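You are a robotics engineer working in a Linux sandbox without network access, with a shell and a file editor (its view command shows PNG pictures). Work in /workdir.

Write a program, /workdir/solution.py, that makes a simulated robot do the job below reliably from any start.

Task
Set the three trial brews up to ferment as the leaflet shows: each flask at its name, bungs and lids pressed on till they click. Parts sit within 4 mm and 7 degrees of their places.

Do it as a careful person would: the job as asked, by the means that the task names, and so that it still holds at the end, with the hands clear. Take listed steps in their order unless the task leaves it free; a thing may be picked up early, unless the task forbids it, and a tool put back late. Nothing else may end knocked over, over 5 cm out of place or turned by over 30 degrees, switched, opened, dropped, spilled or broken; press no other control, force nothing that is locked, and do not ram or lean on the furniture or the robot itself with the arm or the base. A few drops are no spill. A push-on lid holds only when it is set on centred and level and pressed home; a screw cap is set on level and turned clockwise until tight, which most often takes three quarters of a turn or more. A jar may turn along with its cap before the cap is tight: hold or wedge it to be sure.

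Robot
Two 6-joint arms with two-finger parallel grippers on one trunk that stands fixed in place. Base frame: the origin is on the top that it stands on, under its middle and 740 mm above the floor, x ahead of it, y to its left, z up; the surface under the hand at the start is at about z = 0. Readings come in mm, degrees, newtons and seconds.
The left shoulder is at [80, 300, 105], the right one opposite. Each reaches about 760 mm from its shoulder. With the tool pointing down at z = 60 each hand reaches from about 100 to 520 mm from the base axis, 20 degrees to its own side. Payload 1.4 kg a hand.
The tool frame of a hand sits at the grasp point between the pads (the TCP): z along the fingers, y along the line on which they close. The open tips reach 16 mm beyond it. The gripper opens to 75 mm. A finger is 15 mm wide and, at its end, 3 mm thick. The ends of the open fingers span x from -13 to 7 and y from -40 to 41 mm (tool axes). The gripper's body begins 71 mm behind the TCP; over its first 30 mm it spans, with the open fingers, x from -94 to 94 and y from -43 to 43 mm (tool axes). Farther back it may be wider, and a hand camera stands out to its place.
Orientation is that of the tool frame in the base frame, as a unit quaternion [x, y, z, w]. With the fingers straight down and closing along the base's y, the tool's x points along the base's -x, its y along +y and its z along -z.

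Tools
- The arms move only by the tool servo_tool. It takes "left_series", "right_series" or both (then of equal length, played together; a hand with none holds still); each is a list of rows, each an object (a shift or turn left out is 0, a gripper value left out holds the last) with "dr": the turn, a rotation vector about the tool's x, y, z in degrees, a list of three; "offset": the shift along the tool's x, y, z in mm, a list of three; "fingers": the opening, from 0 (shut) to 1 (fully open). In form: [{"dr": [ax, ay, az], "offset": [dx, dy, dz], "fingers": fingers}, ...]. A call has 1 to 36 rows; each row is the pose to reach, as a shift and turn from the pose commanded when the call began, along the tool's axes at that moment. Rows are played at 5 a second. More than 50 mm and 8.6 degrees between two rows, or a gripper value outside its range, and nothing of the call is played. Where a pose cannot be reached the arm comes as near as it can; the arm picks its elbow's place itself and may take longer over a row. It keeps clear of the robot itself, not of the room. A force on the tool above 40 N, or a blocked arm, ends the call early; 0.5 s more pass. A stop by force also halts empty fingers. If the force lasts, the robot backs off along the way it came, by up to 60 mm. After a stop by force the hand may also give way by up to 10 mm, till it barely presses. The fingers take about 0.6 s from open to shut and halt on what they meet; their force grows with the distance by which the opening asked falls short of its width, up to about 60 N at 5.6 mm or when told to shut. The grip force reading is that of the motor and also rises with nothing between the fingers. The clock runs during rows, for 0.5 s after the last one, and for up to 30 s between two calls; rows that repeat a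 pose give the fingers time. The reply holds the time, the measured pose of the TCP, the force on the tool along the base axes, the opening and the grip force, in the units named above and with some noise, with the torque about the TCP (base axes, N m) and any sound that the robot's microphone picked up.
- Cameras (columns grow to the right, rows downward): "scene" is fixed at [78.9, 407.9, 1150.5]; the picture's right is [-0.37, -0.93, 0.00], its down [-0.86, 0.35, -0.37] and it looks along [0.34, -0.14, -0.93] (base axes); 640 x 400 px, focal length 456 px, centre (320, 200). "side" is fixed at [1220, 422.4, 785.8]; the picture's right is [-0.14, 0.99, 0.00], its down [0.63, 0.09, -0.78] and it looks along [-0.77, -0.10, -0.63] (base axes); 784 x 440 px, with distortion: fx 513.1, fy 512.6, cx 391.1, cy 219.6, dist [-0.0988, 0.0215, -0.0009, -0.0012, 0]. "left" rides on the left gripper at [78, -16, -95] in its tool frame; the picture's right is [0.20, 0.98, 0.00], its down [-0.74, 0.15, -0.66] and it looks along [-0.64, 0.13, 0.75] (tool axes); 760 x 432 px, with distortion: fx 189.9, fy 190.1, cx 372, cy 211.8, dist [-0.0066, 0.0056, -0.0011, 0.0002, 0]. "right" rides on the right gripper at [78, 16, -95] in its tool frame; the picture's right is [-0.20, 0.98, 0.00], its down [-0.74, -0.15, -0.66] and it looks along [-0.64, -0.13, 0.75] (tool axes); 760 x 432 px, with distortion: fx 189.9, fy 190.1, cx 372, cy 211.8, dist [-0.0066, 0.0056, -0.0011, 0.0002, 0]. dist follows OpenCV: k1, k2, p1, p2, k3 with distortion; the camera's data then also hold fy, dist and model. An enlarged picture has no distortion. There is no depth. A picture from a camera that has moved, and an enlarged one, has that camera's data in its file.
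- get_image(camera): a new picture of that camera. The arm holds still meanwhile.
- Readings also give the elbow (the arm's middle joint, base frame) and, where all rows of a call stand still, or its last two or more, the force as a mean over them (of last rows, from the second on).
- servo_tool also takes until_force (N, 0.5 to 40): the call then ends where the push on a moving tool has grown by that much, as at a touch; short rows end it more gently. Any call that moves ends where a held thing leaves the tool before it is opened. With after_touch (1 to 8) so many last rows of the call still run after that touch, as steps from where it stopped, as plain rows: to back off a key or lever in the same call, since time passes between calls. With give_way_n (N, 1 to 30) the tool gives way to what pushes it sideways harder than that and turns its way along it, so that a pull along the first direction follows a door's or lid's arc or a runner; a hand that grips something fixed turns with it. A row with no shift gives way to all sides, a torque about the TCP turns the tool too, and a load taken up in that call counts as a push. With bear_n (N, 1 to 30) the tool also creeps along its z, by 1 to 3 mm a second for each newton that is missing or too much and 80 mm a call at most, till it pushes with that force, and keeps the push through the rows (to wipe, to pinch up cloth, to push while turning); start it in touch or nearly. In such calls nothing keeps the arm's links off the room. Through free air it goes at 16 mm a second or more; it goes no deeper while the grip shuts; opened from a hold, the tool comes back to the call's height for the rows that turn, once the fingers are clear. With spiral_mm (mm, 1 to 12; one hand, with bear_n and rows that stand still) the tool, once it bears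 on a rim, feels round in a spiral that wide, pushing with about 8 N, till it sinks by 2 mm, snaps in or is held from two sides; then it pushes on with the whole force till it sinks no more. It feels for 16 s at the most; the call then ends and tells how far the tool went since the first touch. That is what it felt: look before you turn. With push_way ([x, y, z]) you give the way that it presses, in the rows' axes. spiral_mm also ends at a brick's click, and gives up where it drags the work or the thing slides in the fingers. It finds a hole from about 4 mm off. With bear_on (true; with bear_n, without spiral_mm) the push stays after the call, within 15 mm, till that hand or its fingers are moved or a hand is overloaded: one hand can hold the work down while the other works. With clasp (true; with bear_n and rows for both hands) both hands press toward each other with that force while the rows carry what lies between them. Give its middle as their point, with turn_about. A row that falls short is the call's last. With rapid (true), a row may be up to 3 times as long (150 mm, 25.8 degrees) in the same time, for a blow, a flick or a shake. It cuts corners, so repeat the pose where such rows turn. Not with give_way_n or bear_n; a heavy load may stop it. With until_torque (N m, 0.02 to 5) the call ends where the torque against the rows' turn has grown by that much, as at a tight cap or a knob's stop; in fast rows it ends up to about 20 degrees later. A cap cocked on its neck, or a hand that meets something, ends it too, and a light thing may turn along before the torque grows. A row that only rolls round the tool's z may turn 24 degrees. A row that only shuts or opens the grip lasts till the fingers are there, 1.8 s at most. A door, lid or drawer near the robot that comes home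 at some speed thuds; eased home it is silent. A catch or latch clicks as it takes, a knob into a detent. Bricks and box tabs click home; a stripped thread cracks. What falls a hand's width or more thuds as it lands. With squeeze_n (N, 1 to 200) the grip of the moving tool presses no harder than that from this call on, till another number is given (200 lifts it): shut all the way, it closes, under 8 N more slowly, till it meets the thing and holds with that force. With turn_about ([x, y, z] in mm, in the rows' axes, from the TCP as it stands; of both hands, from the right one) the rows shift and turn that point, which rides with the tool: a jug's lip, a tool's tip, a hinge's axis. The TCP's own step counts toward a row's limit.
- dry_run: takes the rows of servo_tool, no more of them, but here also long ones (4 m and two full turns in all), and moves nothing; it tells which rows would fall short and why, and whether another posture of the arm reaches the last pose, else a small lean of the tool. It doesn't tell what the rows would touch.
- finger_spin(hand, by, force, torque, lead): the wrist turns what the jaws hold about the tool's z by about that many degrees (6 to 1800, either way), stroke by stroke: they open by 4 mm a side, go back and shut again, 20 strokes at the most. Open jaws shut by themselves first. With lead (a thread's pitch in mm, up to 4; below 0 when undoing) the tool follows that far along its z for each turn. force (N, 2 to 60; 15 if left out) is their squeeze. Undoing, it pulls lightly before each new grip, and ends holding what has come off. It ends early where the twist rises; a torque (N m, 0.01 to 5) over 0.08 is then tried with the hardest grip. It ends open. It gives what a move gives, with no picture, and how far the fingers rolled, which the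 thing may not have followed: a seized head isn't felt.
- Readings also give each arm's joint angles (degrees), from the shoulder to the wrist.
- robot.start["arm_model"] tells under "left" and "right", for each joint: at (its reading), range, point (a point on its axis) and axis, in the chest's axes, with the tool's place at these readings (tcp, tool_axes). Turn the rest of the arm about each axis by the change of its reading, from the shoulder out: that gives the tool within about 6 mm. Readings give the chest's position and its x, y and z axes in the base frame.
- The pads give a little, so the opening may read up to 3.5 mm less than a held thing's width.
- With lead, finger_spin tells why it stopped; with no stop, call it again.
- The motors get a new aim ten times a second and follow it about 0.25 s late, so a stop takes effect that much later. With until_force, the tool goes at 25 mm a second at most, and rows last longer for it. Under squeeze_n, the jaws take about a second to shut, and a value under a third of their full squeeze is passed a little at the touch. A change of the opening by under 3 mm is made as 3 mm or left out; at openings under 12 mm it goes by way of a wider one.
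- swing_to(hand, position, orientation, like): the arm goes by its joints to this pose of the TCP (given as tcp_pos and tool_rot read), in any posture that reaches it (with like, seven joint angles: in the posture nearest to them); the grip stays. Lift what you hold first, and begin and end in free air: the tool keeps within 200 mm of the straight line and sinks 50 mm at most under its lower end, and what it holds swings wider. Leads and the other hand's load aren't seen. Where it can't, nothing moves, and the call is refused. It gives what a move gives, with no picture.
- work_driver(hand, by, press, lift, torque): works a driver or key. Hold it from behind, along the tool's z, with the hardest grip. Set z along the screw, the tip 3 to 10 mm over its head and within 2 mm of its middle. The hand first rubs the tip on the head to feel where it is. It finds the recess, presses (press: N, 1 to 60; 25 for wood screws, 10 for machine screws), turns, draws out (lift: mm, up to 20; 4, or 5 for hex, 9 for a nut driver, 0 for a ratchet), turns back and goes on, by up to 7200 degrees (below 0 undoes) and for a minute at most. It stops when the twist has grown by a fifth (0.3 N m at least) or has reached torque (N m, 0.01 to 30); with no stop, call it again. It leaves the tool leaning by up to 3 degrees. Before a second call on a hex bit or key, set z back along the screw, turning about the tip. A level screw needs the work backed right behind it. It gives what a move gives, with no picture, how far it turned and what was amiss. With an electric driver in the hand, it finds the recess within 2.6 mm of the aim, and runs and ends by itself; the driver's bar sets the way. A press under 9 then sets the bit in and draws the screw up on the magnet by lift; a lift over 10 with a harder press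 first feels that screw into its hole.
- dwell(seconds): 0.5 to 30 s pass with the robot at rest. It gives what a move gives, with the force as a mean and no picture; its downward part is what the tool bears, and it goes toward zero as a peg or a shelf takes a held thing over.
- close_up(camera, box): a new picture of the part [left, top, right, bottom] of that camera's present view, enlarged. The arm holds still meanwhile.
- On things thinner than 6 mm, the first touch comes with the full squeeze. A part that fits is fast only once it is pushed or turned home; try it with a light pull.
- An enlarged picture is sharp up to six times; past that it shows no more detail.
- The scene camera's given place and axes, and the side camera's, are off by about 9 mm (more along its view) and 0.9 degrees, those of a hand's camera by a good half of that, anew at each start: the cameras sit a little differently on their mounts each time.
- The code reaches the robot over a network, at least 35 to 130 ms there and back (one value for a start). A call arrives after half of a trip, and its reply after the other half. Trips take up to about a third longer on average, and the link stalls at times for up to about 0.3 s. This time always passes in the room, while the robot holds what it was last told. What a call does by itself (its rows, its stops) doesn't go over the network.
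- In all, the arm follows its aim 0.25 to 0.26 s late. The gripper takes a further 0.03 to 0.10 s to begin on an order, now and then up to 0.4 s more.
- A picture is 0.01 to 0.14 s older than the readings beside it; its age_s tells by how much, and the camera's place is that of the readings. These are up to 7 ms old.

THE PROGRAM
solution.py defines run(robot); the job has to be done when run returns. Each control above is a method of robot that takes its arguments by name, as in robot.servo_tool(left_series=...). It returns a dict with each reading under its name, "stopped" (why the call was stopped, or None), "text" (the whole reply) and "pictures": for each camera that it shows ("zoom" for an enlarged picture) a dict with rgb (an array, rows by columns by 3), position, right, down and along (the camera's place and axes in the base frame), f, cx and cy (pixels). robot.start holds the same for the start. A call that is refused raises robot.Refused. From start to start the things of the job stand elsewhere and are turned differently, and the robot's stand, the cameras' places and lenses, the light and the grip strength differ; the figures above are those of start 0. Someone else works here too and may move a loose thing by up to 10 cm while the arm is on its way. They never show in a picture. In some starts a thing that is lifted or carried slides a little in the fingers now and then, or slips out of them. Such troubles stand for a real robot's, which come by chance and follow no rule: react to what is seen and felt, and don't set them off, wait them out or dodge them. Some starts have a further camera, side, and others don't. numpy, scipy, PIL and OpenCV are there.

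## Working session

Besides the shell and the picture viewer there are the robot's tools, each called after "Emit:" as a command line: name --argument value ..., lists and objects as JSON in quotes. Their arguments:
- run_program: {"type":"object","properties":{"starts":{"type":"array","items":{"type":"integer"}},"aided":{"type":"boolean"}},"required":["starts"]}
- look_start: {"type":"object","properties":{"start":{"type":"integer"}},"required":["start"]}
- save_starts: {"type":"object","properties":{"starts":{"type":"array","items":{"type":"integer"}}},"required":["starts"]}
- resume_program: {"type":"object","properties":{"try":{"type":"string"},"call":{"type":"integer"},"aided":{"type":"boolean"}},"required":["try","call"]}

Start 0 reads:
time_s: 0.0
left_tcp_pos: [398.9, 294.9, 108.9]
left_tool_rot: [0.0, 1.0, -0.003, -0.005]
left_force: [-0.1, -0.1, 1.0]
left_ft_torque: [-0.01, -0.03, -0.02]
left_width: 75.0
left_finger_force: 0.0
left_joint angles: [0.6, 25.3, 0.0, 77.3, 78.0, 89.6, 0.5]
left_elbow: [193.2, 299.0, 344.1]
right_tcp_pos: [297.3, -246.1, 126.6]
right_tool_rot: [-0.003, 1.0, -0.008, -0.016]
right_force: [0.1, 0.4, 0.2]
right_ft_torque: [-0.01, -0.02, -0.01]
right_width: 75.0
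right_finger_force: 0.0
right_joint angles: [11.2, 4.9, 0.0, 99.5, 77.6, 90.5, 10.9]
right_elbow: [101.9, -291.9, 368.0]
chest position: [0.1, 0.1, 105.0]
chest axes: [[1.0, 0.0, 0.0], [0.0, 1.0, 0.0], [0.0, 0.0, 1.0]]
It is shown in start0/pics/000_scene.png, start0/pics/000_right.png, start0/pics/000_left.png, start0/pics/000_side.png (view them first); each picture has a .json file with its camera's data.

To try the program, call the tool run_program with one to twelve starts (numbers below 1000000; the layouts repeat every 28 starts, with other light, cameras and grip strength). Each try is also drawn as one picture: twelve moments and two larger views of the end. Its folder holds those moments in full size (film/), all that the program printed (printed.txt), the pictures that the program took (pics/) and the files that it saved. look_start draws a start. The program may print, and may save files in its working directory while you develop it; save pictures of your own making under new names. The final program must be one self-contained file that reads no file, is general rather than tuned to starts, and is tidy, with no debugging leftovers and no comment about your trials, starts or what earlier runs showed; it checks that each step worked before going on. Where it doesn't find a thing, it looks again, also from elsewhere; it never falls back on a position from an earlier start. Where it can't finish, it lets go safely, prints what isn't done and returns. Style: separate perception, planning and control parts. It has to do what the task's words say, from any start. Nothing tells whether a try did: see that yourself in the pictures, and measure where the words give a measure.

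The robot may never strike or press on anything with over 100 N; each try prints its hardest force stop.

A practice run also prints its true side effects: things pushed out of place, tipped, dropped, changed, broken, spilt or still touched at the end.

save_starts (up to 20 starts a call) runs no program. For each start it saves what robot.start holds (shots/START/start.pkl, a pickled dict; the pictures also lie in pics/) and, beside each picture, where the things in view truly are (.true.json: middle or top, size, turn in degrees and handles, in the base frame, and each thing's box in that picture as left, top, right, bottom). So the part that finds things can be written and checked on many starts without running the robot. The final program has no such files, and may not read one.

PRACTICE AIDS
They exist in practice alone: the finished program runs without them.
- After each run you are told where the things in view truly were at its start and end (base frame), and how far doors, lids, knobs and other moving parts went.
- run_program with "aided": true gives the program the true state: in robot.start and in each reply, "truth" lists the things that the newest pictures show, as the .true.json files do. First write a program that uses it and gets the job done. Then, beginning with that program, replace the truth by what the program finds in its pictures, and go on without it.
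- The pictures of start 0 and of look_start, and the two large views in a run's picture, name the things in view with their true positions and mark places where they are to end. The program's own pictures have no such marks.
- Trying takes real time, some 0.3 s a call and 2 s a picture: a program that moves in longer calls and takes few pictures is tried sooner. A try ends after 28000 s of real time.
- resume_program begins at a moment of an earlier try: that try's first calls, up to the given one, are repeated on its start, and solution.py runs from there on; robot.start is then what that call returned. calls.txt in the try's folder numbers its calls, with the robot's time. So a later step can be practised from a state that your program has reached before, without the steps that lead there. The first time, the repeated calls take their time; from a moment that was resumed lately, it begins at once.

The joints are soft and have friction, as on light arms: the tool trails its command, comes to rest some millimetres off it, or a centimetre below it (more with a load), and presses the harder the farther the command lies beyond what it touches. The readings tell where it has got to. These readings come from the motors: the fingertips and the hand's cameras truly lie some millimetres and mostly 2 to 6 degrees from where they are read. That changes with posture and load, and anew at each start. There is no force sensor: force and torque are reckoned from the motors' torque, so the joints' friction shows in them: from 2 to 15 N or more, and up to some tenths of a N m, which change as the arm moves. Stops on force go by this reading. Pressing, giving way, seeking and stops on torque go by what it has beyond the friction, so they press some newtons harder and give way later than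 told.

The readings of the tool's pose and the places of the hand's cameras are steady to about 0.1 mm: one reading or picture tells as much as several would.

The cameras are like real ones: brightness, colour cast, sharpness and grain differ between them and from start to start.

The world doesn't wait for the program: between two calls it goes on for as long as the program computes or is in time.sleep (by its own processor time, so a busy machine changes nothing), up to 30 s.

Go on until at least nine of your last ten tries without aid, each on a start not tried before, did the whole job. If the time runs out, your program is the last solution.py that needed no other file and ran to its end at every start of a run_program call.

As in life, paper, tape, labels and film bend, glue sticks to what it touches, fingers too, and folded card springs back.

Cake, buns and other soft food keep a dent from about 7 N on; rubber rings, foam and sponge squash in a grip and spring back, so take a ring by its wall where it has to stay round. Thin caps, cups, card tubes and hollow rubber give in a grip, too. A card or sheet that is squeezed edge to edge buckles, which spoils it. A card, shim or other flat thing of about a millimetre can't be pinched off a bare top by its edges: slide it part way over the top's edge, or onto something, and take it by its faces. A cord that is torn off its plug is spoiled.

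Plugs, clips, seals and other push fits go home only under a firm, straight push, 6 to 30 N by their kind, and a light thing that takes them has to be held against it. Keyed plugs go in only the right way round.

```bash
cd /workdir; ls -laR . | head -100; nproc; free -g; python3 -V; python3 -c "import numpy, scipy, cv2, PIL; print(numpy.__version__, scipy.__version__, cv2.__version__, PIL.__version__)"
```

```text
.:
total 16
drwxr-xr-x  4 agent agent 4096 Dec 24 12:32 .
drwxr-xr-x 22 root  root  4096 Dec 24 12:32 ..
drwxr-xr-x  2 agent agent 4096 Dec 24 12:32 pics
drwxr-xr-x  3 agent agent 4096 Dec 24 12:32 start0

./pics:
total 8
drwxr-xr-x 2 agent agent 4096 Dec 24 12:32 .
drwxr-xr-x 4 agent agent 4096 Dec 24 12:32 ..

./start0:
total 12
drwxr-xr-x 3 agent agent 4096 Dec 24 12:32 .
drwxr-xr-x 4 agent agent 4096 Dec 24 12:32 ..
drwxr-xr-x 2 agent agent 4096 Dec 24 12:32 pics

./start0/pics:
total 1908
drwxr-xr-x 2 agent agent   4096 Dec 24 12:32 .
drwxr-xr-x 3 agent agent   4096 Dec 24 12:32 ..
-rw-r--r-- 1 agent agent    274 Jan  1  1970 000_left.json
-rw-r--r-- 1 agent agent 502054 Jan  1  1970 000_left.png
-rw-r--r-- 1 agent agent    276 Jan  1  1970 000_right.json
-rw-r--r-- 1 agent agent 373772 Jan  1  1970 000_right.png
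-rw-r--r-- 1 agent agent    194 Jan  1  1970 000_scene.json
-rw-r--r-- 1 agent agent 438642 Jan  1  1970 000_scene.png
-rw-r--r-- 1 agent agent    274 Jan  1  1970 000_side.json
-rw-r--r-- 1 agent agent 605995 Jan  1  1970 000_side.png
2
               total        used        free      shared  buff/cache   available
Mem:               3           0           3           0           0           3
Swap:              0           0           0
Python 3.13.15
2.3.5 1.16.1 4.12.0 12.3.0
```

View /workdir/start0/pics/000_scene.png

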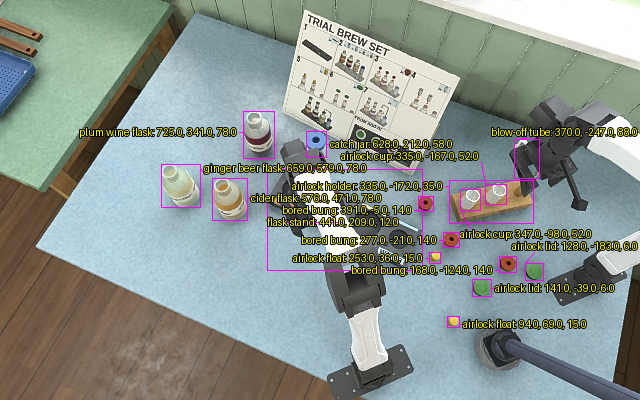

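View /workdir/start0/pics/000_side.png

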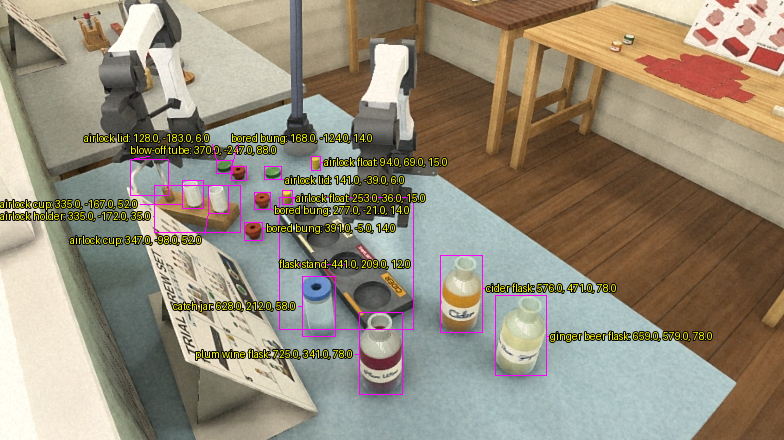

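View /workdir/start0/pics/000_left.png

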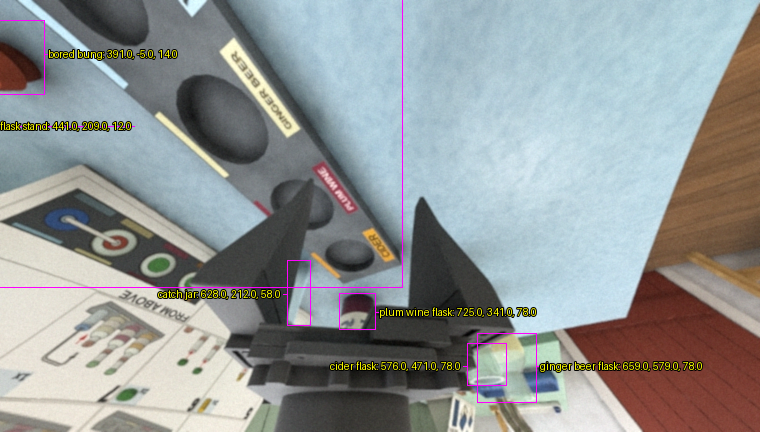

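View /workdir/start0/pics/000_right.png

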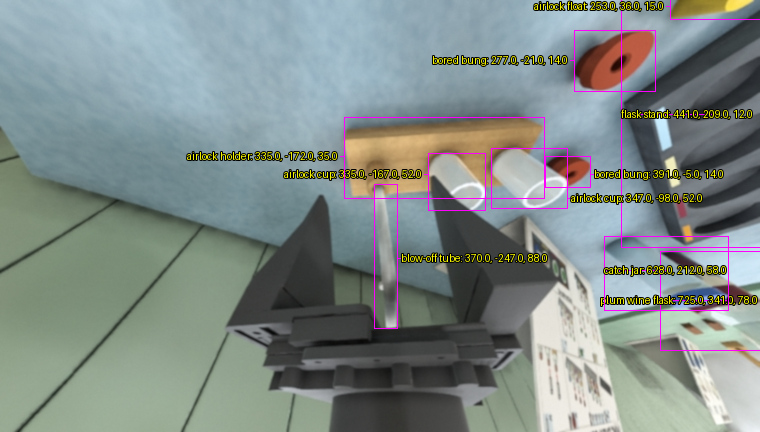

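Emit:
save_starts --starts '[0,1,2,3,4,5,6,7,8,9,10,11,12,13]'

```text
shots/0: start.pkl, pics/000_scene.true.json, pics/000_right.true.json, pics/000_left.true.json, pics/000_side.true.json
shots/1: start.pkl, pics/000_scene.true.json, pics/000_right.true.json, pics/000_left.true.json, pics/000_side.true.json
shots/2: start.pkl, pics/000_scene.true.json, pics/000_right.true.json, pics/000_left.true.json, pics/000_side.true.json
shots/3: start.pkl, pics/000_scene.true.json, pics/000_right.true.json, pics/000_left.true.json, pics/000_side.true.json
shots/4: start.pkl, pics/000_scene.true.json, pics/000_right.true.json, pics/000_left.true.json, pics/000_side.true.json
shots/5: start.pkl, pics/000_scene.true.json, pics/000_right.true.json, pics/000_left.true.json, pics/000_side.true.json
shots/6: start.pkl, pics/000_scene.true.json, pics/000_right.true.json, pics/000_left.true.json, pics/000_side.true.json
shots/7: start.pkl, pics/000_scene.true.json, pics/000_right.true.json, pics/000_left.true.json, pics/000_side.true.json
shots/8: start.pkl, pics/000_scene.true.json, pics/000_right.true.json, pics/000_left.true.json, pics/000_side.true.json
shots/9: start.pkl, pics/000_scene.true.json, pics/000_right.true.json, pics/000_left.true.json, pics/000_side.true.json
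shots/10: start.pkl, pics/000_scene.true.json, pics/000_right.true.json, pics/000_left.true.json, pics/000_side.true.json
shots/11: start.pkl, pics/000_scene.true.json, pics/000_right.true.json, pics/000_left.true.json, pics/000_side.true.json
shots/12: start.pkl, pics/000_scene.true.json, pics/000_right.true.json, pics/000_left.true.json, pics/000_side.true.json
shots/13: start.pkl, pics/000_scene.true.json, pics/000_right.true.json, pics/000_left.true.json, pics/000_side.true.json
```

```bash
cd /workdir; cat start0/pics/*.json; ls -R shots | head -50
```

```text
{"position": [321.9, 278.4, 204.5], "right": [-0.2024, 0.9793, -0.0038], "down": [0.7453, 0.1566, 0.648], "along": [0.6351, 0.1282, -0.7617], "f": 189.9, "cx": 372.0, "cy": 211.8, "fy": 190.1, "dist": [-0.0066, 0.0056, -0.0011, 0.0002, 0], "model": "radial", "age_s": 0.054}{"position": [222.1, -228.1, 223.0], "right": [0.1969, 0.9802, -0.0211], "down": [0.7602, -0.1391, 0.6346], "along": [0.6191, -0.141, -0.7725], "f": 189.9, "cx": 372.0, "cy": 211.8, "fy": 190.1, "dist": [-0.0066, 0.0056, -0.0011, 0.0002, 0], "model": "radial", "age_s": 0.053}{"position": [78.9, 407.9, 1150.5], "right": [-0.3724, -0.9281, 0.0], "down": [-0.864, 0.3467, -0.3651], "along": [0.3388, -0.1359, -0.931], "f": 456.2, "cx": 320.0, "cy": 200.0, "age_s": 0.072}{"position": [1220.0, 422.4, 785.8], "right": [-0.1354, 0.9908, 0.0], "down": [0.6252, 0.0854, -0.7758], "along": [-0.7686, -0.105, -0.631], "f": 513.1, "cx": 391.1, "cy": 219.6, "fy": 512.6, "dist": [-0.0988, 0.0215, -0.0009, -0.0012, 0], "model": "radial", "age_s": 0.052}shots:
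0
1
10
11
12
13
2
3
4
5
6
7
8
9

shots/0:
pics
start.pkl

shots/0/pics:
000_left.json
000_left.png
000_left.true.json
000_right.json
000_right.png
000_right.true.json
000_scene.json
000_scene.png
000_scene.true.json
000_side.json
000_side.png
000_side.true.json

shots/1:
pics
start.pkl

shots/1/pics:
000_left.json
000_left.png
000_left.true.json
000_right.json
000_right.png
000_right.true.json
000_scene.json
000_scene.png
000_scene.true.json
000_side.json
000_side.png
```

Emit:
save_starts --starts '[14,15,16,17,18,19,20,21,22,23,24,25,26,27]'

```text
shots/14: start.pkl, pics/000_scene.true.json, pics/000_right.true.json, pics/000_left.true.json, pics/000_side.true.json
shots/15: start.pkl, pics/000_scene.true.json, pics/000_right.true.json, pics/000_left.true.json, pics/000_side.true.json
shots/16: start.pkl, pics/000_scene.true.json, pics/000_right.true.json, pics/000_left.true.json, pics/000_side.true.json
shots/17: start.pkl, pics/000_scene.true.json, pics/000_right.true.json, pics/000_left.true.json, pics/000_side.true.json
shots/18: start.pkl, pics/000_scene.true.json, pics/000_right.true.json, pics/000_left.true.json, pics/000_side.true.json
shots/19: start.pkl, pics/000_scene.true.json, pics/000_right.true.json, pics/000_left.true.json, pics/000_side.true.json
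shots/20: start.pkl, pics/000_scene.true.json, pics/000_right.true.json, pics/000_left.true.json, pics/000_side.true.json
shots/21: start.pkl, pics/000_scene.true.json, pics/000_right.true.json, pics/000_left.true.json, pics/000_side.true.json
shots/22: start.pkl, pics/000_scene.true.json, pics/000_right.true.json, pics/000_left.true.json, pics/000_side.true.json
shots/23: start.pkl, pics/000_scene.true.json, pics/000_right.true.json, pics/000_left.true.json, pics/000_side.true.json
shots/24: start.pkl, pics/000_scene.true.json, pics/000_right.true.json, pics/000_left.true.json, pics/000_side.true.json
shots/25: start.pkl, pics/000_scene.true.json, pics/000_right.true.json, pics/000_left.true.json, pics/000_side.true.json
shots/26: start.pkl, pics/000_scene.true.json, pics/000_right.true.json, pics/000_left.true.json, pics/000_side.true.json
shots/27: start.pkl, pics/000_scene.true.json, pics/000_right.true.json, pics/000_left.true.json, pics/000_side.true.json
```

```bash
cd /workdir; cat shots/0/pics/000_scene.true.json; echo; python3 -c "
import pickle
d=pickle.load(open('shots/0/start.pkl','rb'))
for k,v in d.items():
    if k=='pictures':
        for c,p in v.items():
            print(c,{kk:(vv.shape if kk=='rgb' else vv) for kk,vv in p.items()})
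    else: print(k,v)
"
```

```text
{"time_s": 0.0, "things": [{"name": "flask stand", "centre": [441.0, 209.0, 12.0], "size": [400.0, 110.0, 24.0], "yaw": -139.0, "tilt": 0, "foot_top_z": [0.0, 24.0], "box": [267, 169, 422, 270]}, {"name": "cider flask", "centre": [576.0, 471.0, 78.0], "size": [72.0, 72.0, 155.0], "yaw": -145.0, "tilt": 0, "foot_top_z": [0.0, 155.0], "box": [212, 178, 247, 220]}, {"name": "plum wine flask", "centre": [725.0, 341.0, 78.0], "size": [72.0, 72.0, 155.0], "yaw": -140.0, "tilt": 0, "foot_top_z": [0.0, 155.0], "box": [243, 111, 274, 158]}, {"name": "ginger beer flask", "centre": [659.0, 579.0, 78.0], "size": [72.0, 72.0, 155.0], "yaw": -106.0, "tilt": 0, "foot_top_z": [0.0, 155.0], "box": [161, 164, 200, 207]}, {"name": "catch jar", "centre": [628.0, 212.0, 58.0], "size": [52.0, 50.0, 115.0], "yaw": -134.0, "tilt": 0, "foot_top_z": [0.0, 115.0], "box": [306, 131, 326, 157]}, {"name": "airlock cup", "centre": [347.0, -98.0, 52.0], "size": [34.0, 34.0, 84.0], "yaw": -99.0, "tilt": 0, "foot_top_z": [10.0, 94.0], "box": [460, 189, 480, 210]}, {"name": "airlock float", "centre": [253.0, 36.0, 15.0], "size": [21.0, 21.0, 30.0], "yaw": -136.0, "tilt": 0, "foot_top_z": [0.0, 30.0], "box": [429, 252, 440, 263]}, {"name": "airlock cup", "centre": [335.0, -167.0, 52.0], "size": [34.0, 34.0, 84.0], "yaw": -99.0, "tilt": 0, "foot_top_z": [10.0, 94.0], "box": [485, 184, 506, 204]}, {"name": "airlock float", "centre": [94.0, 69.0, 15.0], "size": [21.0, 21.0, 30.0], "yaw": -147.0, "tilt": 0, "foot_top_z": [0.0, 30.0], "box": [447, 316, 459, 327]}, {"name": "blow-off tube", "centre": [370.0, -247.0, 88.0], "size": [103.0, 15.0, 166.0], "yaw": 173.0, "tilt": 1, "foot_top_z": [4.0, 172.0], "box": [514, 139, 539, 178]}, {"name": "bored bung", "centre": [391.0, -5.0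, 14.0], "size": [38.0, 38.0, 28.0], "yaw": -153.0, "tilt": 0, "foot_top_z": [0.0, 28.0], "box": [418, 196, 433, 211]}, {"name": "bored bung", "centre": [277.0, -21.0, 14.0], "size": [38.0, 38.0, 28.0], "yaw": -101.0, "tilt": 0, "foot_top_z": [0.0, 28.0], "box": [443, 232, 459, 247]}, {"name": "bored bung", "centre": [168.0, -124.0, 14.0], "size": [38.0, 38.0, 28.0], "yaw": -133.0, "tilt": 0, "foot_top_z": [0.0, 28.0], "box": [499, 256, 516, 272]}, {"name": "airlock lid", "centre": [141.0, -39.0, 6.0], "size": [42.0, 42.0, 12.0], "yaw": -133.0, "tilt": 0, "foot_top_z": [0.0, 12.0], "box": [472, 279, 491, 296]}, {"name": "airlock lid", "centre": [128.0, -183.0, 6.0], "size": [42.0, 42.0, 12.0], "yaw": -140.0, "tilt": 0, "foot_top_z": [0.0, 12.0], "box": [525, 263, 543, 280]}, {"name": "airlock holder", "centre": [335.0, -172.0, 35.0], "size": [200.0, 70.0, 70.0], "yaw": -99.0, "tilt": 0, "foot_top_z": [0.0, 70.0], "box": [449, 180, 533, 223]}]}
stopped None
text time_s: 0.0
left_tcp_pos: [398.9, 294.9, 108.9]
left_tool_rot: [0.0, 1.0, -0.003, -0.005]
left_force: [-0.1, -0.1, 1.0]
left_ft_torque: [-0.01, -0.03, -0.02]
left_width: 75.0
left_finger_force: 0.0
left_joint angles: [0.6, 25.3, 0.0, 77.3, 78.0, 89.6, 0.5]
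left_elbow: [193.2, 299.0, 344.1]
right_tcp_pos: [297.3, -246.1, 126.6]
right_tool_rot: [-0.003, 1.0, -0.008, -0.016]
right_force: [0.1, 0.4, 0.2]
right_ft_torque: [-0.01, -0.02, -0.01]
right_width: 75.0
right_finger_force: 0.0
right_joint angles: [11.2, 4.9, 0.0, 99.5, 77.6, 90.5, 10.9]
right_elbow: [101.9, -291.9, 368.0]
chest position: [0.1, 0.1, 105.0]
chest axes: [[1.0, 0.0, 0.0], [0.0, 1.0, 0.0], [0.0, 0.0, 1.0]]
time_s 0.0
left_tcp_pos [398.9, 294.9, 108.9]
left_tool_rot [0.0, 1.0, -0.003, -0.005]
left_force [-0.1, -0.1, 1.0]
left_ft_torque [-0.01, -0.03, -0.02]
left_width 75.0
left_finger_force 0.0
left_joint angles [0.6, 25.3, 0.0, 77.3, 78.0, 89.6, 0.5]
left_elbow [193.2, 299.0, 344.1]
right_tcp_pos [297.3, -246.1, 126.6]
right_tool_rot [-0.003, 1.0, -0.008, -0.016]
right_force [0.1, 0.4, 0.2]
right_ft_torque [-0.01, -0.02, -0.01]
right_width 75.0
right_finger_force 0.0
right_joint angles [11.2, 4.9, 0.0, 99.5, 77.6, 90.5, 10.9]
right_elbow [101.9, -291.9, 368.0]
chest position [0.1, 0.1, 105.0]
chest axes [[1.0, 0.0, 0.0], [0.0, 1.0, 0.0], [0.0, 0.0, 1.0]]
scene {'position': array([  78.9,  407.9, 1150.5]), 'right': array([-0.3724, -0.9281,  0.    ]), 'down': array([-0.864 ,  0.3467, -0.3651]), 'along': array([ 0.3388, -0.1359, -0.931 ]), 'f': 456.2, 'cx': 320.0, 'cy': 200.0, 'age_s': 0.072, 'rgb': (400, 640, 3)}
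right {'position': array([ 222.1, -228.1,  223. ]), 'right': array([ 0.1969,  0.9802, -0.0211]), 'down': array([ 0.7602, -0.1391,  0.6346]), 'along': array([ 0.6191, -0.141 , -0.7725]), 'f': 189.9, 'cx': 372.0, 'cy': 211.8, 'fy': 190.1, 'dist': array([-0.0066,  0.0056, -0.0011,  0.0002,  0.    ]), 'model': 'radial', 'age_s': 0.053, 'rgb': (432, 760, 3)}
left {'position': array([321.9, 278.4, 204.5]), 'right': array([-0.2024,  0.9793, -0.0038]), 'down': array([0.7453, 0.1566, 0.648 ]), 'along': array([ 0.6351,  0.1282, -0.7617]), 'f': 189.9, 'cx': 372.0, 'cy': 211.8, 'fy': 190.1, 'dist': array([-0.0066,  0.0056, -0.0011,  0.0002,  0.    ]), 'model': 'radial', 'age_s': 0.054, 'rgb': (432, 760, 3)}
side {'position': array([1220. ,  422.4,  785.8]), 'right': array([-0.1354,  0.9908,  0.    ]), 'down': array([ 0.6252,  0.0854, -0.7758]), 'along': array([-0.7686, -0.105 , -0.631 ]), 'f': 513.1, 'cx': 391.1, 'cy': 219.6, 'fy': 512.6, 'dist': array([-0.0988,  0.0215, -0.0009, -0.0012,  0.    ]), 'model': 'radial', 'age_s': 0.052, 'rgb': (440, 784, 3)}
arm_model {'left': {'at': [0.57, 25.33, 0.0, 77.29, 77.97, 89.57, 0.53], 'range': [[-148.0, 173.0], [-88.0, 118.0], [0.0, 0.0], [2.0, 175.0], [-88.0, 88.0], [2.0, 178.0], [-118.0, 118.0]], 'point': [[60.0, 300.0, -40.9], [80.0, 299.8, 0.0], [80.0, 299.8, 0.0], [192.9, 298.7, 238.7], [445.1, 296.2, 243.7], [483.9, 295.8, 169.3], [444.0, 295.9, 134.4]], 'axis': [[0.0, 0.0, -1.0], [0.0099, 1.0, 0.0], [0.0, 0.0, 0.0], [0.0099, 1.0, 0.0], [0.0099, 1.0, 0.0], [0.9999, -0.0099, -0.0102], [0.0103, 0.0074, 0.9999]], 'slides': [False, False, False, False, False, False, False], 'tcp': [398.7, 295.0, 3.9], 'tool_axes': [[-0.9999, 0.0006, 0.0103], [0.0005, 1.0, -0.0074], [-0.0103, -0.0074, -0.9999]]}, 'right': {'at': [11.21, 4.87, 0.0, 99.51, 77.59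, 90.55, 10.9], 'range': [[-148.0, 173.0], [-88.0, 118.0], [0.0, 0.0], [2.0, 175.0], [-88.0, 88.0], [2.0, 178.0], [-118.0, 118.0]], 'point': [[60.0, -300.0, -40.9], [79.6, -296.1, 0.0], [79.6, -296.1, 0.0], [101.6, -291.7, 263.1], [349.0, -242.7, 260.4], [385.3, -235.5, 185.0], [345.4, -243.8, 151.1]], 'axis': [[0.0, 0.0, 1.0], [-0.1944, 0.9809, 0.0], [0.0, 0.0, 0.0], [-0.1944, 0.9809, 0.0], [-0.1944, 0.9809, 0.0], [-0.9804, -0.1943, 0.0343], [-0.0318, -0.016, -0.9994]], 'slides': [False, False, False, False, False, False, False], 'tcp': [297.3, -246.1, 21.6], 'tool_axes': [[-0.9995, -0.0053, 0.0319], [-0.0058, 0.9999, -0.0159], [-0.0318, -0.016, -0.9994]]}}
```

View /workdir/shots/0/pics/000_scene.png

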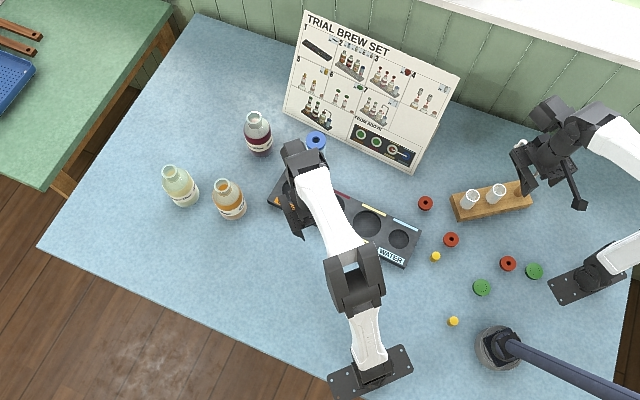

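```bash
cd /workdir; mkdir -p tools out; cat > solution.py <<'EOF'
def run(robot):
    r = robot.close_up(camera="scene", box=[275, 0, 470, 180])
    print(r["text"])
    print({k: v for k, v in r["pictures"]["zoom"].items() if k != "rgb"}, r["pictures"]["zoom"]["rgb"].shape)
    for box in ([290, 20, 380, 100], [360, 40, 460, 120], [280, 70, 370, 150], [345, 100, 440, 180], [440,130,550,230], [410,180,560,340], [150,100,340,230]):
        r = robot.close_up(camera="scene", box=box)
        print({k: v for k, v in r["pictures"]["zoom"].items() if k != "rgb"}, r["pictures"]["zoom"]["rgb"].shape, r["time_s"])
    for box in ([120,140,260,250], [200,140,330,250], [290,240,440,400], [420,240,560,390]):
        r = robot.close_up(camera="side", box=box)
        print({k: v for k, v in r["pictures"]["zoom"].items() if k != "rgb"}, r["pictures"]["zoom"]["rgb"].shape, r["time_s"])
    r = robot.close_up(camera="right", box=[330, 100, 600, 340])
    print({k: v for k, v in r["pictures"]["zoom"].items() if k != "rgb"}, r["pictures"]["zoom"]["rgb"].shape, r["time_s"])
    print([m for m in dir(robot) if not m.startswith('_')])
EOF
python3 - <<'EOF'
from PIL import Image, ImageDraw
import os
for part in range(4):
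    sheet=Image.new('RGB',(640*2,400*4))
    for i in range(7):
        s=part*7+i
        im=Image.open(f'shots/{s}/pics/000_scene.png').convert('RGB')
        print(s, im.size, os.path.exists(f'shots/{s}/pics/000_side.png'))
        im=im.resize((640,400))
        ImageDraw.Draw(im).text((5,5),str(s),fill=(255,0,0))
        sheet.paste(im,((i%2)*640,(i//2)*400))
    sheet.save(f'out/sheet{part}.png')
EOF
```

```text
0 (640, 400) True
1 (640, 400) True
2 (640, 400) True
3 (640, 400) True
4 (640, 400) True
5 (640, 400) True
6 (640, 400) True
7 (640, 400) True
8 (640, 400) True
9 (640, 400) True
10 (640, 400) True
11 (640, 400) True
12 (640, 400) True
13 (640, 400) True
14 (640, 400) True
15 (640, 400) True
16 (640, 400) True
17 (640, 400) True
18 (640, 400) True
19 (640, 400) True
20 (640, 400) True
21 (640, 400) True
22 (640, 400) True
23 (640, 400) True
24 (640, 400) True
25 (640, 400) True
26 (640, 400) True
27 (640, 400) True
```

Emit:
run_program --starts '[0]'

```text
start 0: the program crashed; ended at 0 s after 2 calls; force stops 0; side effects: none; picture: runs/003_start0/film.png
truly, at the start (base frame, mm): flask stand middle [441.0, 209.0, 12.0], turned -139.0 degrees; cider flask middle [576.0, 471.0, 78.0], turned -145.0 degrees; plum wine flask middle [725.0, 341.0, 78.0], turned -140.0 degrees; ginger beer flask middle [659.0, 579.0, 78.0], turned -106.0 degrees; catch jar middle [628.0, 212.0, 58.0], turned -134.0 degrees; airlock cup middle [347.0, -98.0, 52.0], turned -99.0 degrees; airlock float middle [253.0, 36.0, 15.0], turned -136.0 degrees; airlock cup middle [335.0, -167.0, 52.0], turned -99.0 degrees; airlock float middle [94.0, 69.0, 15.0], turned -147.0 degrees; blow-off tube middle [370.0, -247.0, 88.0], turned 173.0 degrees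; bored bung middle [391.0, -5.0, 14.0], turned -153.0 degrees; bored bung middle [277.0, -21.0, 14.0], turned -101.0 degrees; bored bung middle [168.0, -124.0, 14.0], turned -133.0 degrees; airlock lid middle [141.0, -39.0, 6.0], turned -133.0 degrees; airlock lid middle [128.0, -183.0, 6.0], turned -140.0 degrees; airlock holder middle [335.0, -172.0, 35.0], turned -99.0 degrees
truly, at the end (base frame, mm): flask stand middle [441.0, 209.0, 12.0], turned -139.0 degrees; cider flask middle [576.0, 471.0, 78.0], turned -145.0 degrees; plum wine flask middle [725.0, 341.0, 78.0], turned -140.0 degrees; ginger beer flask middle [659.0, 579.0, 78.0], turned -106.0 degrees; catch jar middle [628.0, 212.0, 58.0], turned -134.0 degrees; airlock cup middle [347.0, -98.0, 52.0], turned -99.0 degrees; airlock float middle [253.0, 36.0, 15.0], turned -136.0 degrees; airlock cup middle [335.0, -167.0, 52.0], turned -99.0 degrees; airlock float middle [94.0, 69.0, 15.0], turned -147.0 degrees; blow-off tube middle [370.0, -247.0, 88.0], turned 173.0 degrees; bored bung middle [391.0, -5.0, 14.0], turned -153.0 degrees; bored bung middle [277.0, -21.0, 14.0], turned -101.0 degrees; bored bung middle [168.0, -124.0, 14.0], turned -133.0 degrees; airlock lid middle [141.0, -39.0, 6.0], turned -133.0 degrees; airlock lid middle [128.0, -183.0, 6.0], turned -140.0 degrees; airlock holder middle [335.0, -172.0, 35.0], turned -99.0 degrees
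2.22 times; it has an f, cx and cy of its own
{'position': array([  78.9,  407.9, 1150.5]), 'right': array([-0.3724, -0.9281,  0.    ]), 'down': array([-0.864 ,  0.3467, -0.3651]), 'along': array([ 0.3388, -0.1359, -0.931 ]), 'f': 1013.9, 'cx': 203.3, 'cy': 444.4, 'age_s': 0.096} (400, 640, 3)
Traceback (most recent call last):
  File "solution.py", line 7, in run
    print({k: v for k, v in r["pictures"]["zoom"].items() if k != "rgb"}, r["pictures"]["zoom"]["rgb"].shape, r["time_s"])
                                                                                                              ~^^^^^^^^^^
KeyError: 'time_s'
```

```bash
cd /workdir; sed -i 's/, r\["time_s"\])/)/' solution.py; ls -R runs
```

```text
runs:
003_start0

runs/003_start0:
calls.txt
film
film.png
pics
printed.txt
solution.py

runs/003_start0/film:
00_0s.png
01_0s.png
02_0s.png
03_0s.png
04_0s.png
05_0s.png
06_0s.png
07_0s.png
08_0s.png
09_0s.png
10_0s.png
11_0s.png

runs/003_start0/pics:
000_left.json
000_left.png
000_right.json
000_right.png
000_scene.json
000_scene.png
000_side.json
000_side.png
001_zoom.json
001_zoom.png
002_zoom.json
002_zoom.png
```

Emit:
run_program --starts '[0]'

```text
start 0: the program ran to its end; ended at 1 s after 13 calls; force stops 0; side effects: none; picture: runs/004_start0/film.png
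truly, at the start (base frame, mm): flask stand middle [441.0, 209.0, 12.0], turned -139.0 degrees; cider flask middle [576.0, 471.0, 78.0], turned -145.0 degrees; plum wine flask middle [725.0, 341.0, 78.0], turned -140.0 degrees; ginger beer flask middle [659.0, 579.0, 78.0], turned -106.0 degrees; catch jar middle [628.0, 212.0, 58.0], turned -134.0 degrees; airlock cup middle [347.0, -98.0, 52.0], turned -99.0 degrees; airlock float middle [253.0, 36.0, 15.0], turned -136.0 degrees; airlock cup middle [335.0, -167.0, 52.0], turned -99.0 degrees; airlock float middle [94.0, 69.0, 15.0], turned -147.0 degrees; blow-off tube middle [370.0, -247.0, 88.0], turned 173.0 degrees; bored bung middle [391.0, -5.0, 14.0], turned -153.0 degrees; bored bung middle [277.0, -21.0, 14.0], turned -101.0 degrees; bored bung middle [168.0, -124.0, 14.0], turned -133.0 degrees; airlock lid middle [141.0, -39.0, 6.0], turned -133.0 degrees; airlock lid middle [128.0, -183.0, 6.0], turned -140.0 degrees; airlock holder middle [335.0, -172.0, 35.0], turned -99.0 degrees
truly, at the end (base frame, mm): flask stand middle [441.0, 209.0, 12.0], turned -139.0 degrees; cider flask middle [576.0, 471.0, 78.0], turned -145.0 degrees; plum wine flask middle [725.0, 341.0, 78.0], turned -140.0 degrees; ginger beer flask middle [659.0, 579.0, 78.0], turned -106.0 degrees; catch jar middle [628.0, 212.0, 58.0], turned -134.0 degrees; airlock cup middle [347.0, -98.0, 52.0], turned -99.0 degrees; airlock float middle [253.0, 36.0, 15.0], turned -136.0 degrees; airlock cup middle [335.0, -167.0, 52.0], turned -99.0 degrees; airlock float middle [94.0, 69.0, 15.0], turned -147.0 degrees; blow-off tube middle [370.0, -247.0, 88.0], turned 173.0 degrees; bored bung middle [391.0, -5.0, 14.0], turned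 -153.0 degrees; bored bung middle [277.0, -21.0, 14.0], turned -101.0 degrees; bored bung middle [168.0, -124.0, 14.0], turned -133.0 degrees; airlock lid middle [141.0, -39.0, 6.0], turned -133.0 degrees; airlock lid middle [128.0, -183.0, 6.0], turned -140.0 degrees; airlock holder middle [335.0, -172.0, 35.0], turned -99.0 degrees
': array([  78.9,  407.9, 1150.5]), 'right': array([-0.3724, -0.9281,  0.    ]), 'down': array([-0.864 ,  0.3467, -0.3651]), 'along': array([ 0.3388, -0.1359, -0.931 ]), 'f': 2281.2, 'cx': 295.0, 'cy': 650.0, 'age_s': 0.099} (400, 640, 3)
{'position': array([  78.9,  407.9, 1150.5]), 'right': array([-0.3724, -0.9281,  0.    ]), 'down': array([-0.864 ,  0.3467, -0.3651]), 'along': array([ 0.3388, -0.1359, -0.931 ]), 'f': 2281.2, 'cx': -42.5, 'cy': 500.0, 'age_s': 0.046} (400, 640, 3)
{'position': array([  78.9,  407.9, 1150.5]), 'right': array([-0.3724, -0.9281,  0.    ]), 'down': array([-0.864 ,  0.3467, -0.3651]), 'along': array([ 0.3388, -0.1359, -0.931 ]), 'f': 1824.9, 'cx': -380.0, 'cy': 280.0, 'age_s': 0.079} (400, 640, 3)
{'position': array([  78.9,  407.9, 1150.5]), 'right': array([-0.3724, -0.9281,  0.    ]), 'down': array([-0.864 ,  0.3467, -0.3651]), 'along': array([ 0.3388, -0.1359, -0.931 ]), 'f': 1140.6, 'cx': -92.5, 'cy': 50.0, 'age_s': 0.103} (400, 640, 3)
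{'position': array([  78.9,  407.9, 1150.5]), 'right': array([-0.3724, -0.9281,  0.    ]), 'down': array([-0.864 ,  0.3467, -0.3651]), 'along': array([ 0.3388, -0.1359, -0.931 ]), 'f': 1403.8, 'cx': 550.8, 'cy': 307.7, 'age_s': 0.049} (400, 640, 3)
{'position': array([1220. ,  422.4,  785.8]), 'right': array([-0.1354,  0.9908,  0.    ]), 'down': array([ 0.6252,  0.0854, -0.7758]), 'along': array([-0.7686, -0.105 , -0.631 ]), 'f': 2009.4, 'cx': 1195.7, 'cy': 320.3, 'age_s': 0.099} (443, 784, 3)
{'position': array([1220. ,  422.4,  785.8]), 'right': array([-0.1354,  0.9908,  0.    ]), 'down': array([ 0.6252,  0.0854, -0.7758]), 'along': array([-0.7686, -0.105 , -0.631 ]), 'f': 2037.9, 'cx': 898.2, 'cy': 320.7, 'age_s': 0.055} (443, 784, 3)
{'position': array([1220. ,  422.4,  785.8]), 'right': array([-0.1354,  0.9908,  0.    ]), 'down': array([ 0.6252,  0.0854, -0.7758]), 'along': array([-0.7686, -0.105 , -0.631 ]), 'f': 1394.2, 'cx': 463.9, 'cy': -55.5, 'age_s': 0.069} (443, 784, 3)
{'position': array([1220. ,  422.4,  785.8]), 'right': array([-0.1354,  0.9908,  0.    ]), 'down': array([ 0.6252,  0.0854, -0.7758]), 'along': array([-0.7686, -0.105 , -0.631 ]), 'f': 1474.4, 'cx': 101.7, 'cy': -58.7, 'age_s': 0.102} (443, 784, 3)
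{'position': array([ 222.1, -228.1,  223. ]), 'right': array([ 0.1974,  0.9801, -0.0208]), 'down': array([ 0.7603, -0.1397,  0.6344]), 'along': array([ 0.6189, -0.1411, -0.7727]), 'f': 343.1, 'cx': 212.5, 'cy': 201.7, 'age_s': 0.05} (434, 760, 3)
['Refused', 'start']
```

View /workdir/out/sheet0.png

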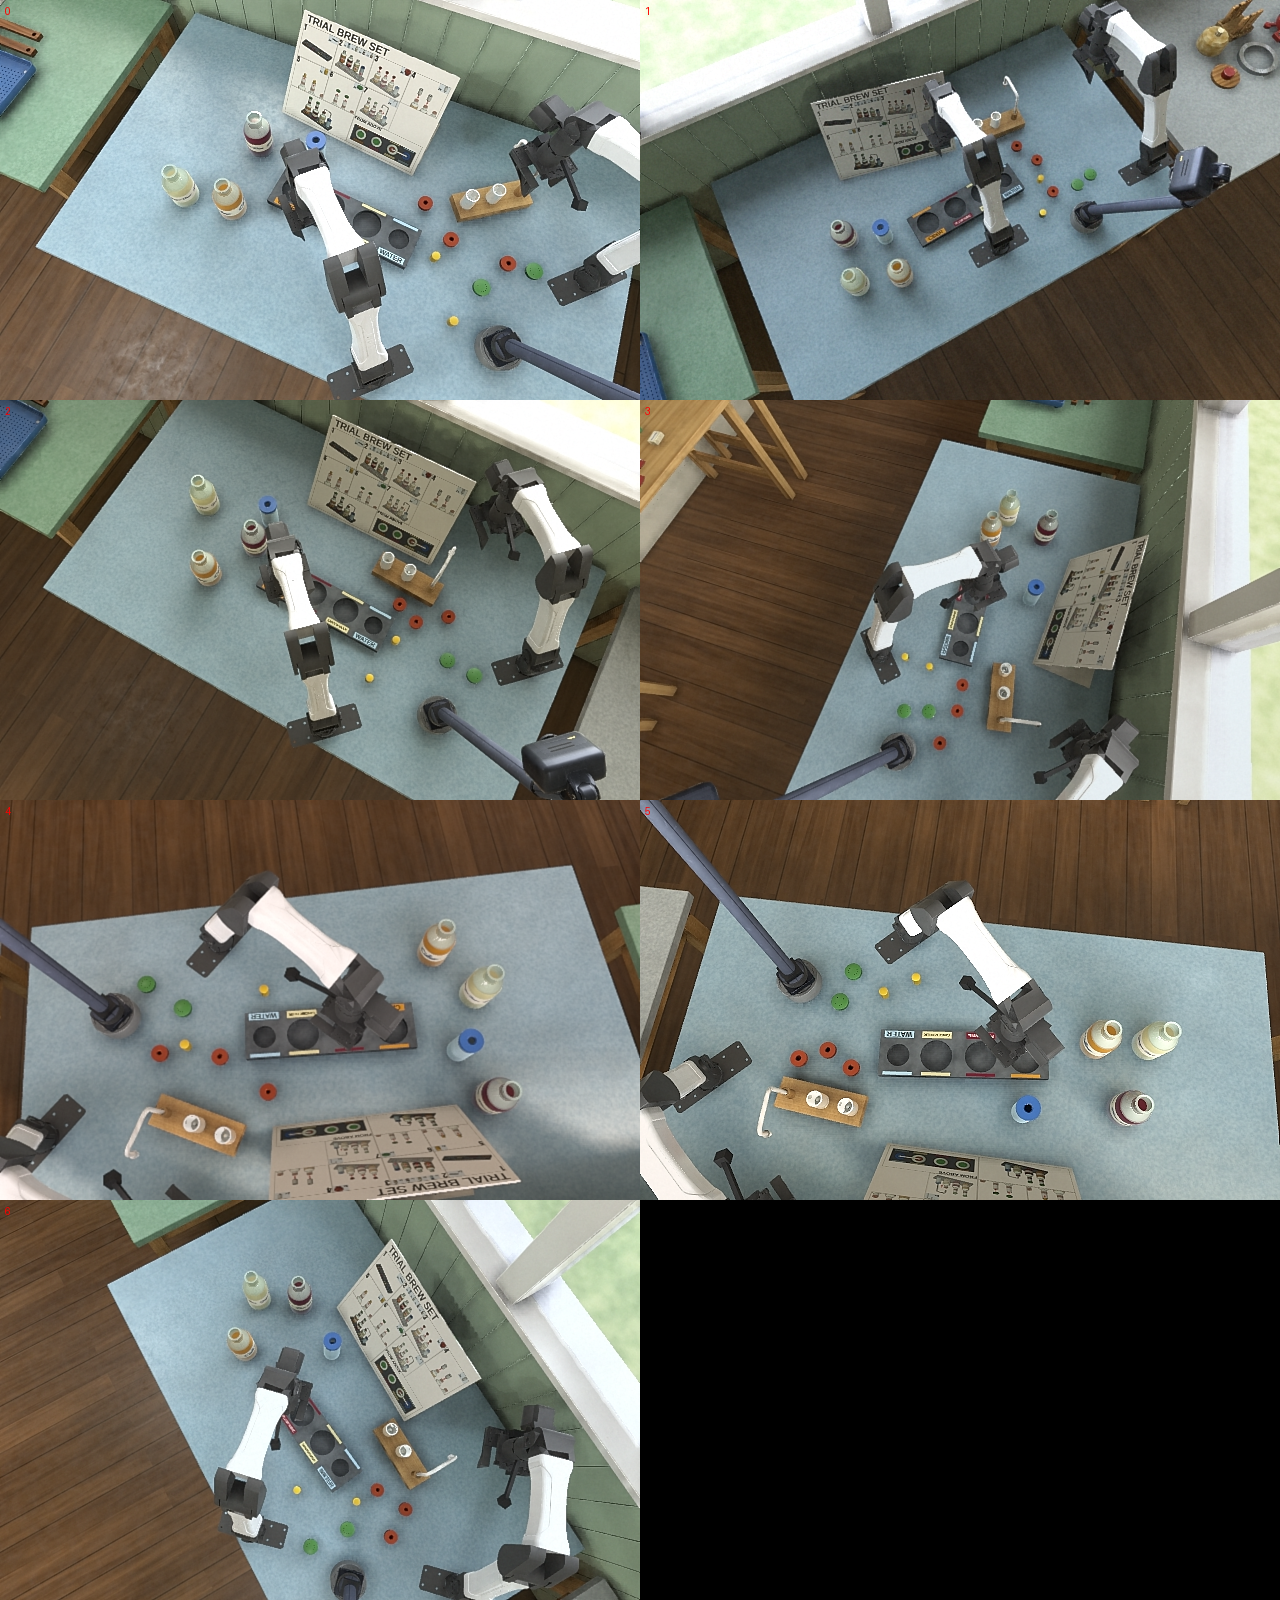

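```bash
cd /workdir; cat > tools/mont.py <<'EOF'
import sys
from PIL import Image, ImageDraw
out=sys.argv[1]; cols=int(sys.argv[2]); w=int(sys.argv[3]); files=sys.argv[4:]
ims=[Image.open(f).convert('RGB') for f in files]
ims=[im.resize((w,int(im.height*w/im.width)),Image.LANCZOS) for im in ims]
h=max(im.height for im in ims)
rows=(len(ims)+cols-1)//cols
s=Image.new('RGB',(w*cols,h*rows))
for i,im in enumerate(ims):
    ImageDraw.Draw(im).text((4,4),files[i].split('/')[-1],fill=(255,0,255))
    s.paste(im,((i%cols)*w,(i//cols)*h))
s.save(out)
EOF
P=runs/004_start0/pics; python3 tools/mont.py out/a.png 2 900 $P/002_zoom.png $P/003_zoom.png $P/004_zoom.png $P/005_zoom.png; python3 tools/mont.py out/b.png 2 800 $P/006_zoom.png $P/007_zoom.png $P/008_zoom.png $P/009_zoom.png $P/010_zoom.png $P/011_zoom.png $P/012_zoom.png $P/013_zoom.png; cat runs/004_start0/calls.txt; head -c 1500 runs/004_start0/printed.txt
```

```text
1 0.1 s close_up
2 0.2 s close_up
3 0.3 s close_up
4 0.4 s close_up
5 0.4 s close_up
6 0.5 s close_up
7 0.6 s close_up
8 0.7 s close_up
9 0.8 s close_up
10 0.9 s close_up
11 0.9 s close_up
12 1.1 s close_up
13 1.1 s close_up
2.22 times; it has an f, cx and cy of its own
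{'position': array([  78.9,  407.9, 1150.5]), 'right': array([-0.3724, -0.9281,  0.    ]), 'down': array([-0.864 ,  0.3467, -0.3651]), 'along': array([ 0.3388, -0.1359, -0.931 ]), 'f': 1013.9, 'cx': 203.3, 'cy': 444.4, 'age_s': 0.059} (400, 640, 3)
{'position': array([  78.9,  407.9, 1150.5]), 'right': array([-0.3724, -0.9281,  0.    ]), 'down': array([-0.864 ,  0.3467, -0.3651]), 'along': array([ 0.3388, -0.1359, -0.931 ]), 'f': 2281.2, 'cx': 245.0, 'cy': 900.0, 'age_s': 0.073} (400, 640, 3)
{'position': array([  78.9,  407.9, 1150.5]), 'right': array([-0.3724, -0.9281,  0.    ]), 'down': array([-0.864 ,  0.3467, -0.3651]), 'along': array([ 0.3388, -0.1359, -0.931 ]), 'f': 2281.2, 'cx': -130.0, 'cy': 800.0, 'age_s': 0.086} (400, 640, 3)
{'position': array([  78.9,  407.9, 1150.5]), 'right': array([-0.3724, -0.9281,  0.    ]), 'down': array([-0.864 ,  0.3467, -0.3651]), 'along': array([ 0.3388, -0.1359, -0.931 ]), 'f': 2281.2, 'cx': 295.0, 'cy': 650.0, 'age_s': 0.099} (400, 640, 3)
{'position': array([  78.9,  407.9, 1150.5]), 'right': array([-0.3724, -0.9281,  0.    ]), 'down': array([-0.864 ,  0.3467, -0.3651]), 'along': array([ 0.3388, -0.1359, -0.931 ]), 'f': 2281.2, 'cx': -42.5, 'cy': 500.0, 'age_s': 0.046} (400, 640, 3)
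{'position': array([  78.9,  407.9, 1150.5]), 'right': array([-0.3724, -0.9281,  0.    ]), 'down': array([-0.864 ,  0.3467, -0.3651]), 'along': array([ 0.3388, -0.1359, -0.931 ]), 'f': 1824.9, 'cx': -380.0, '
```

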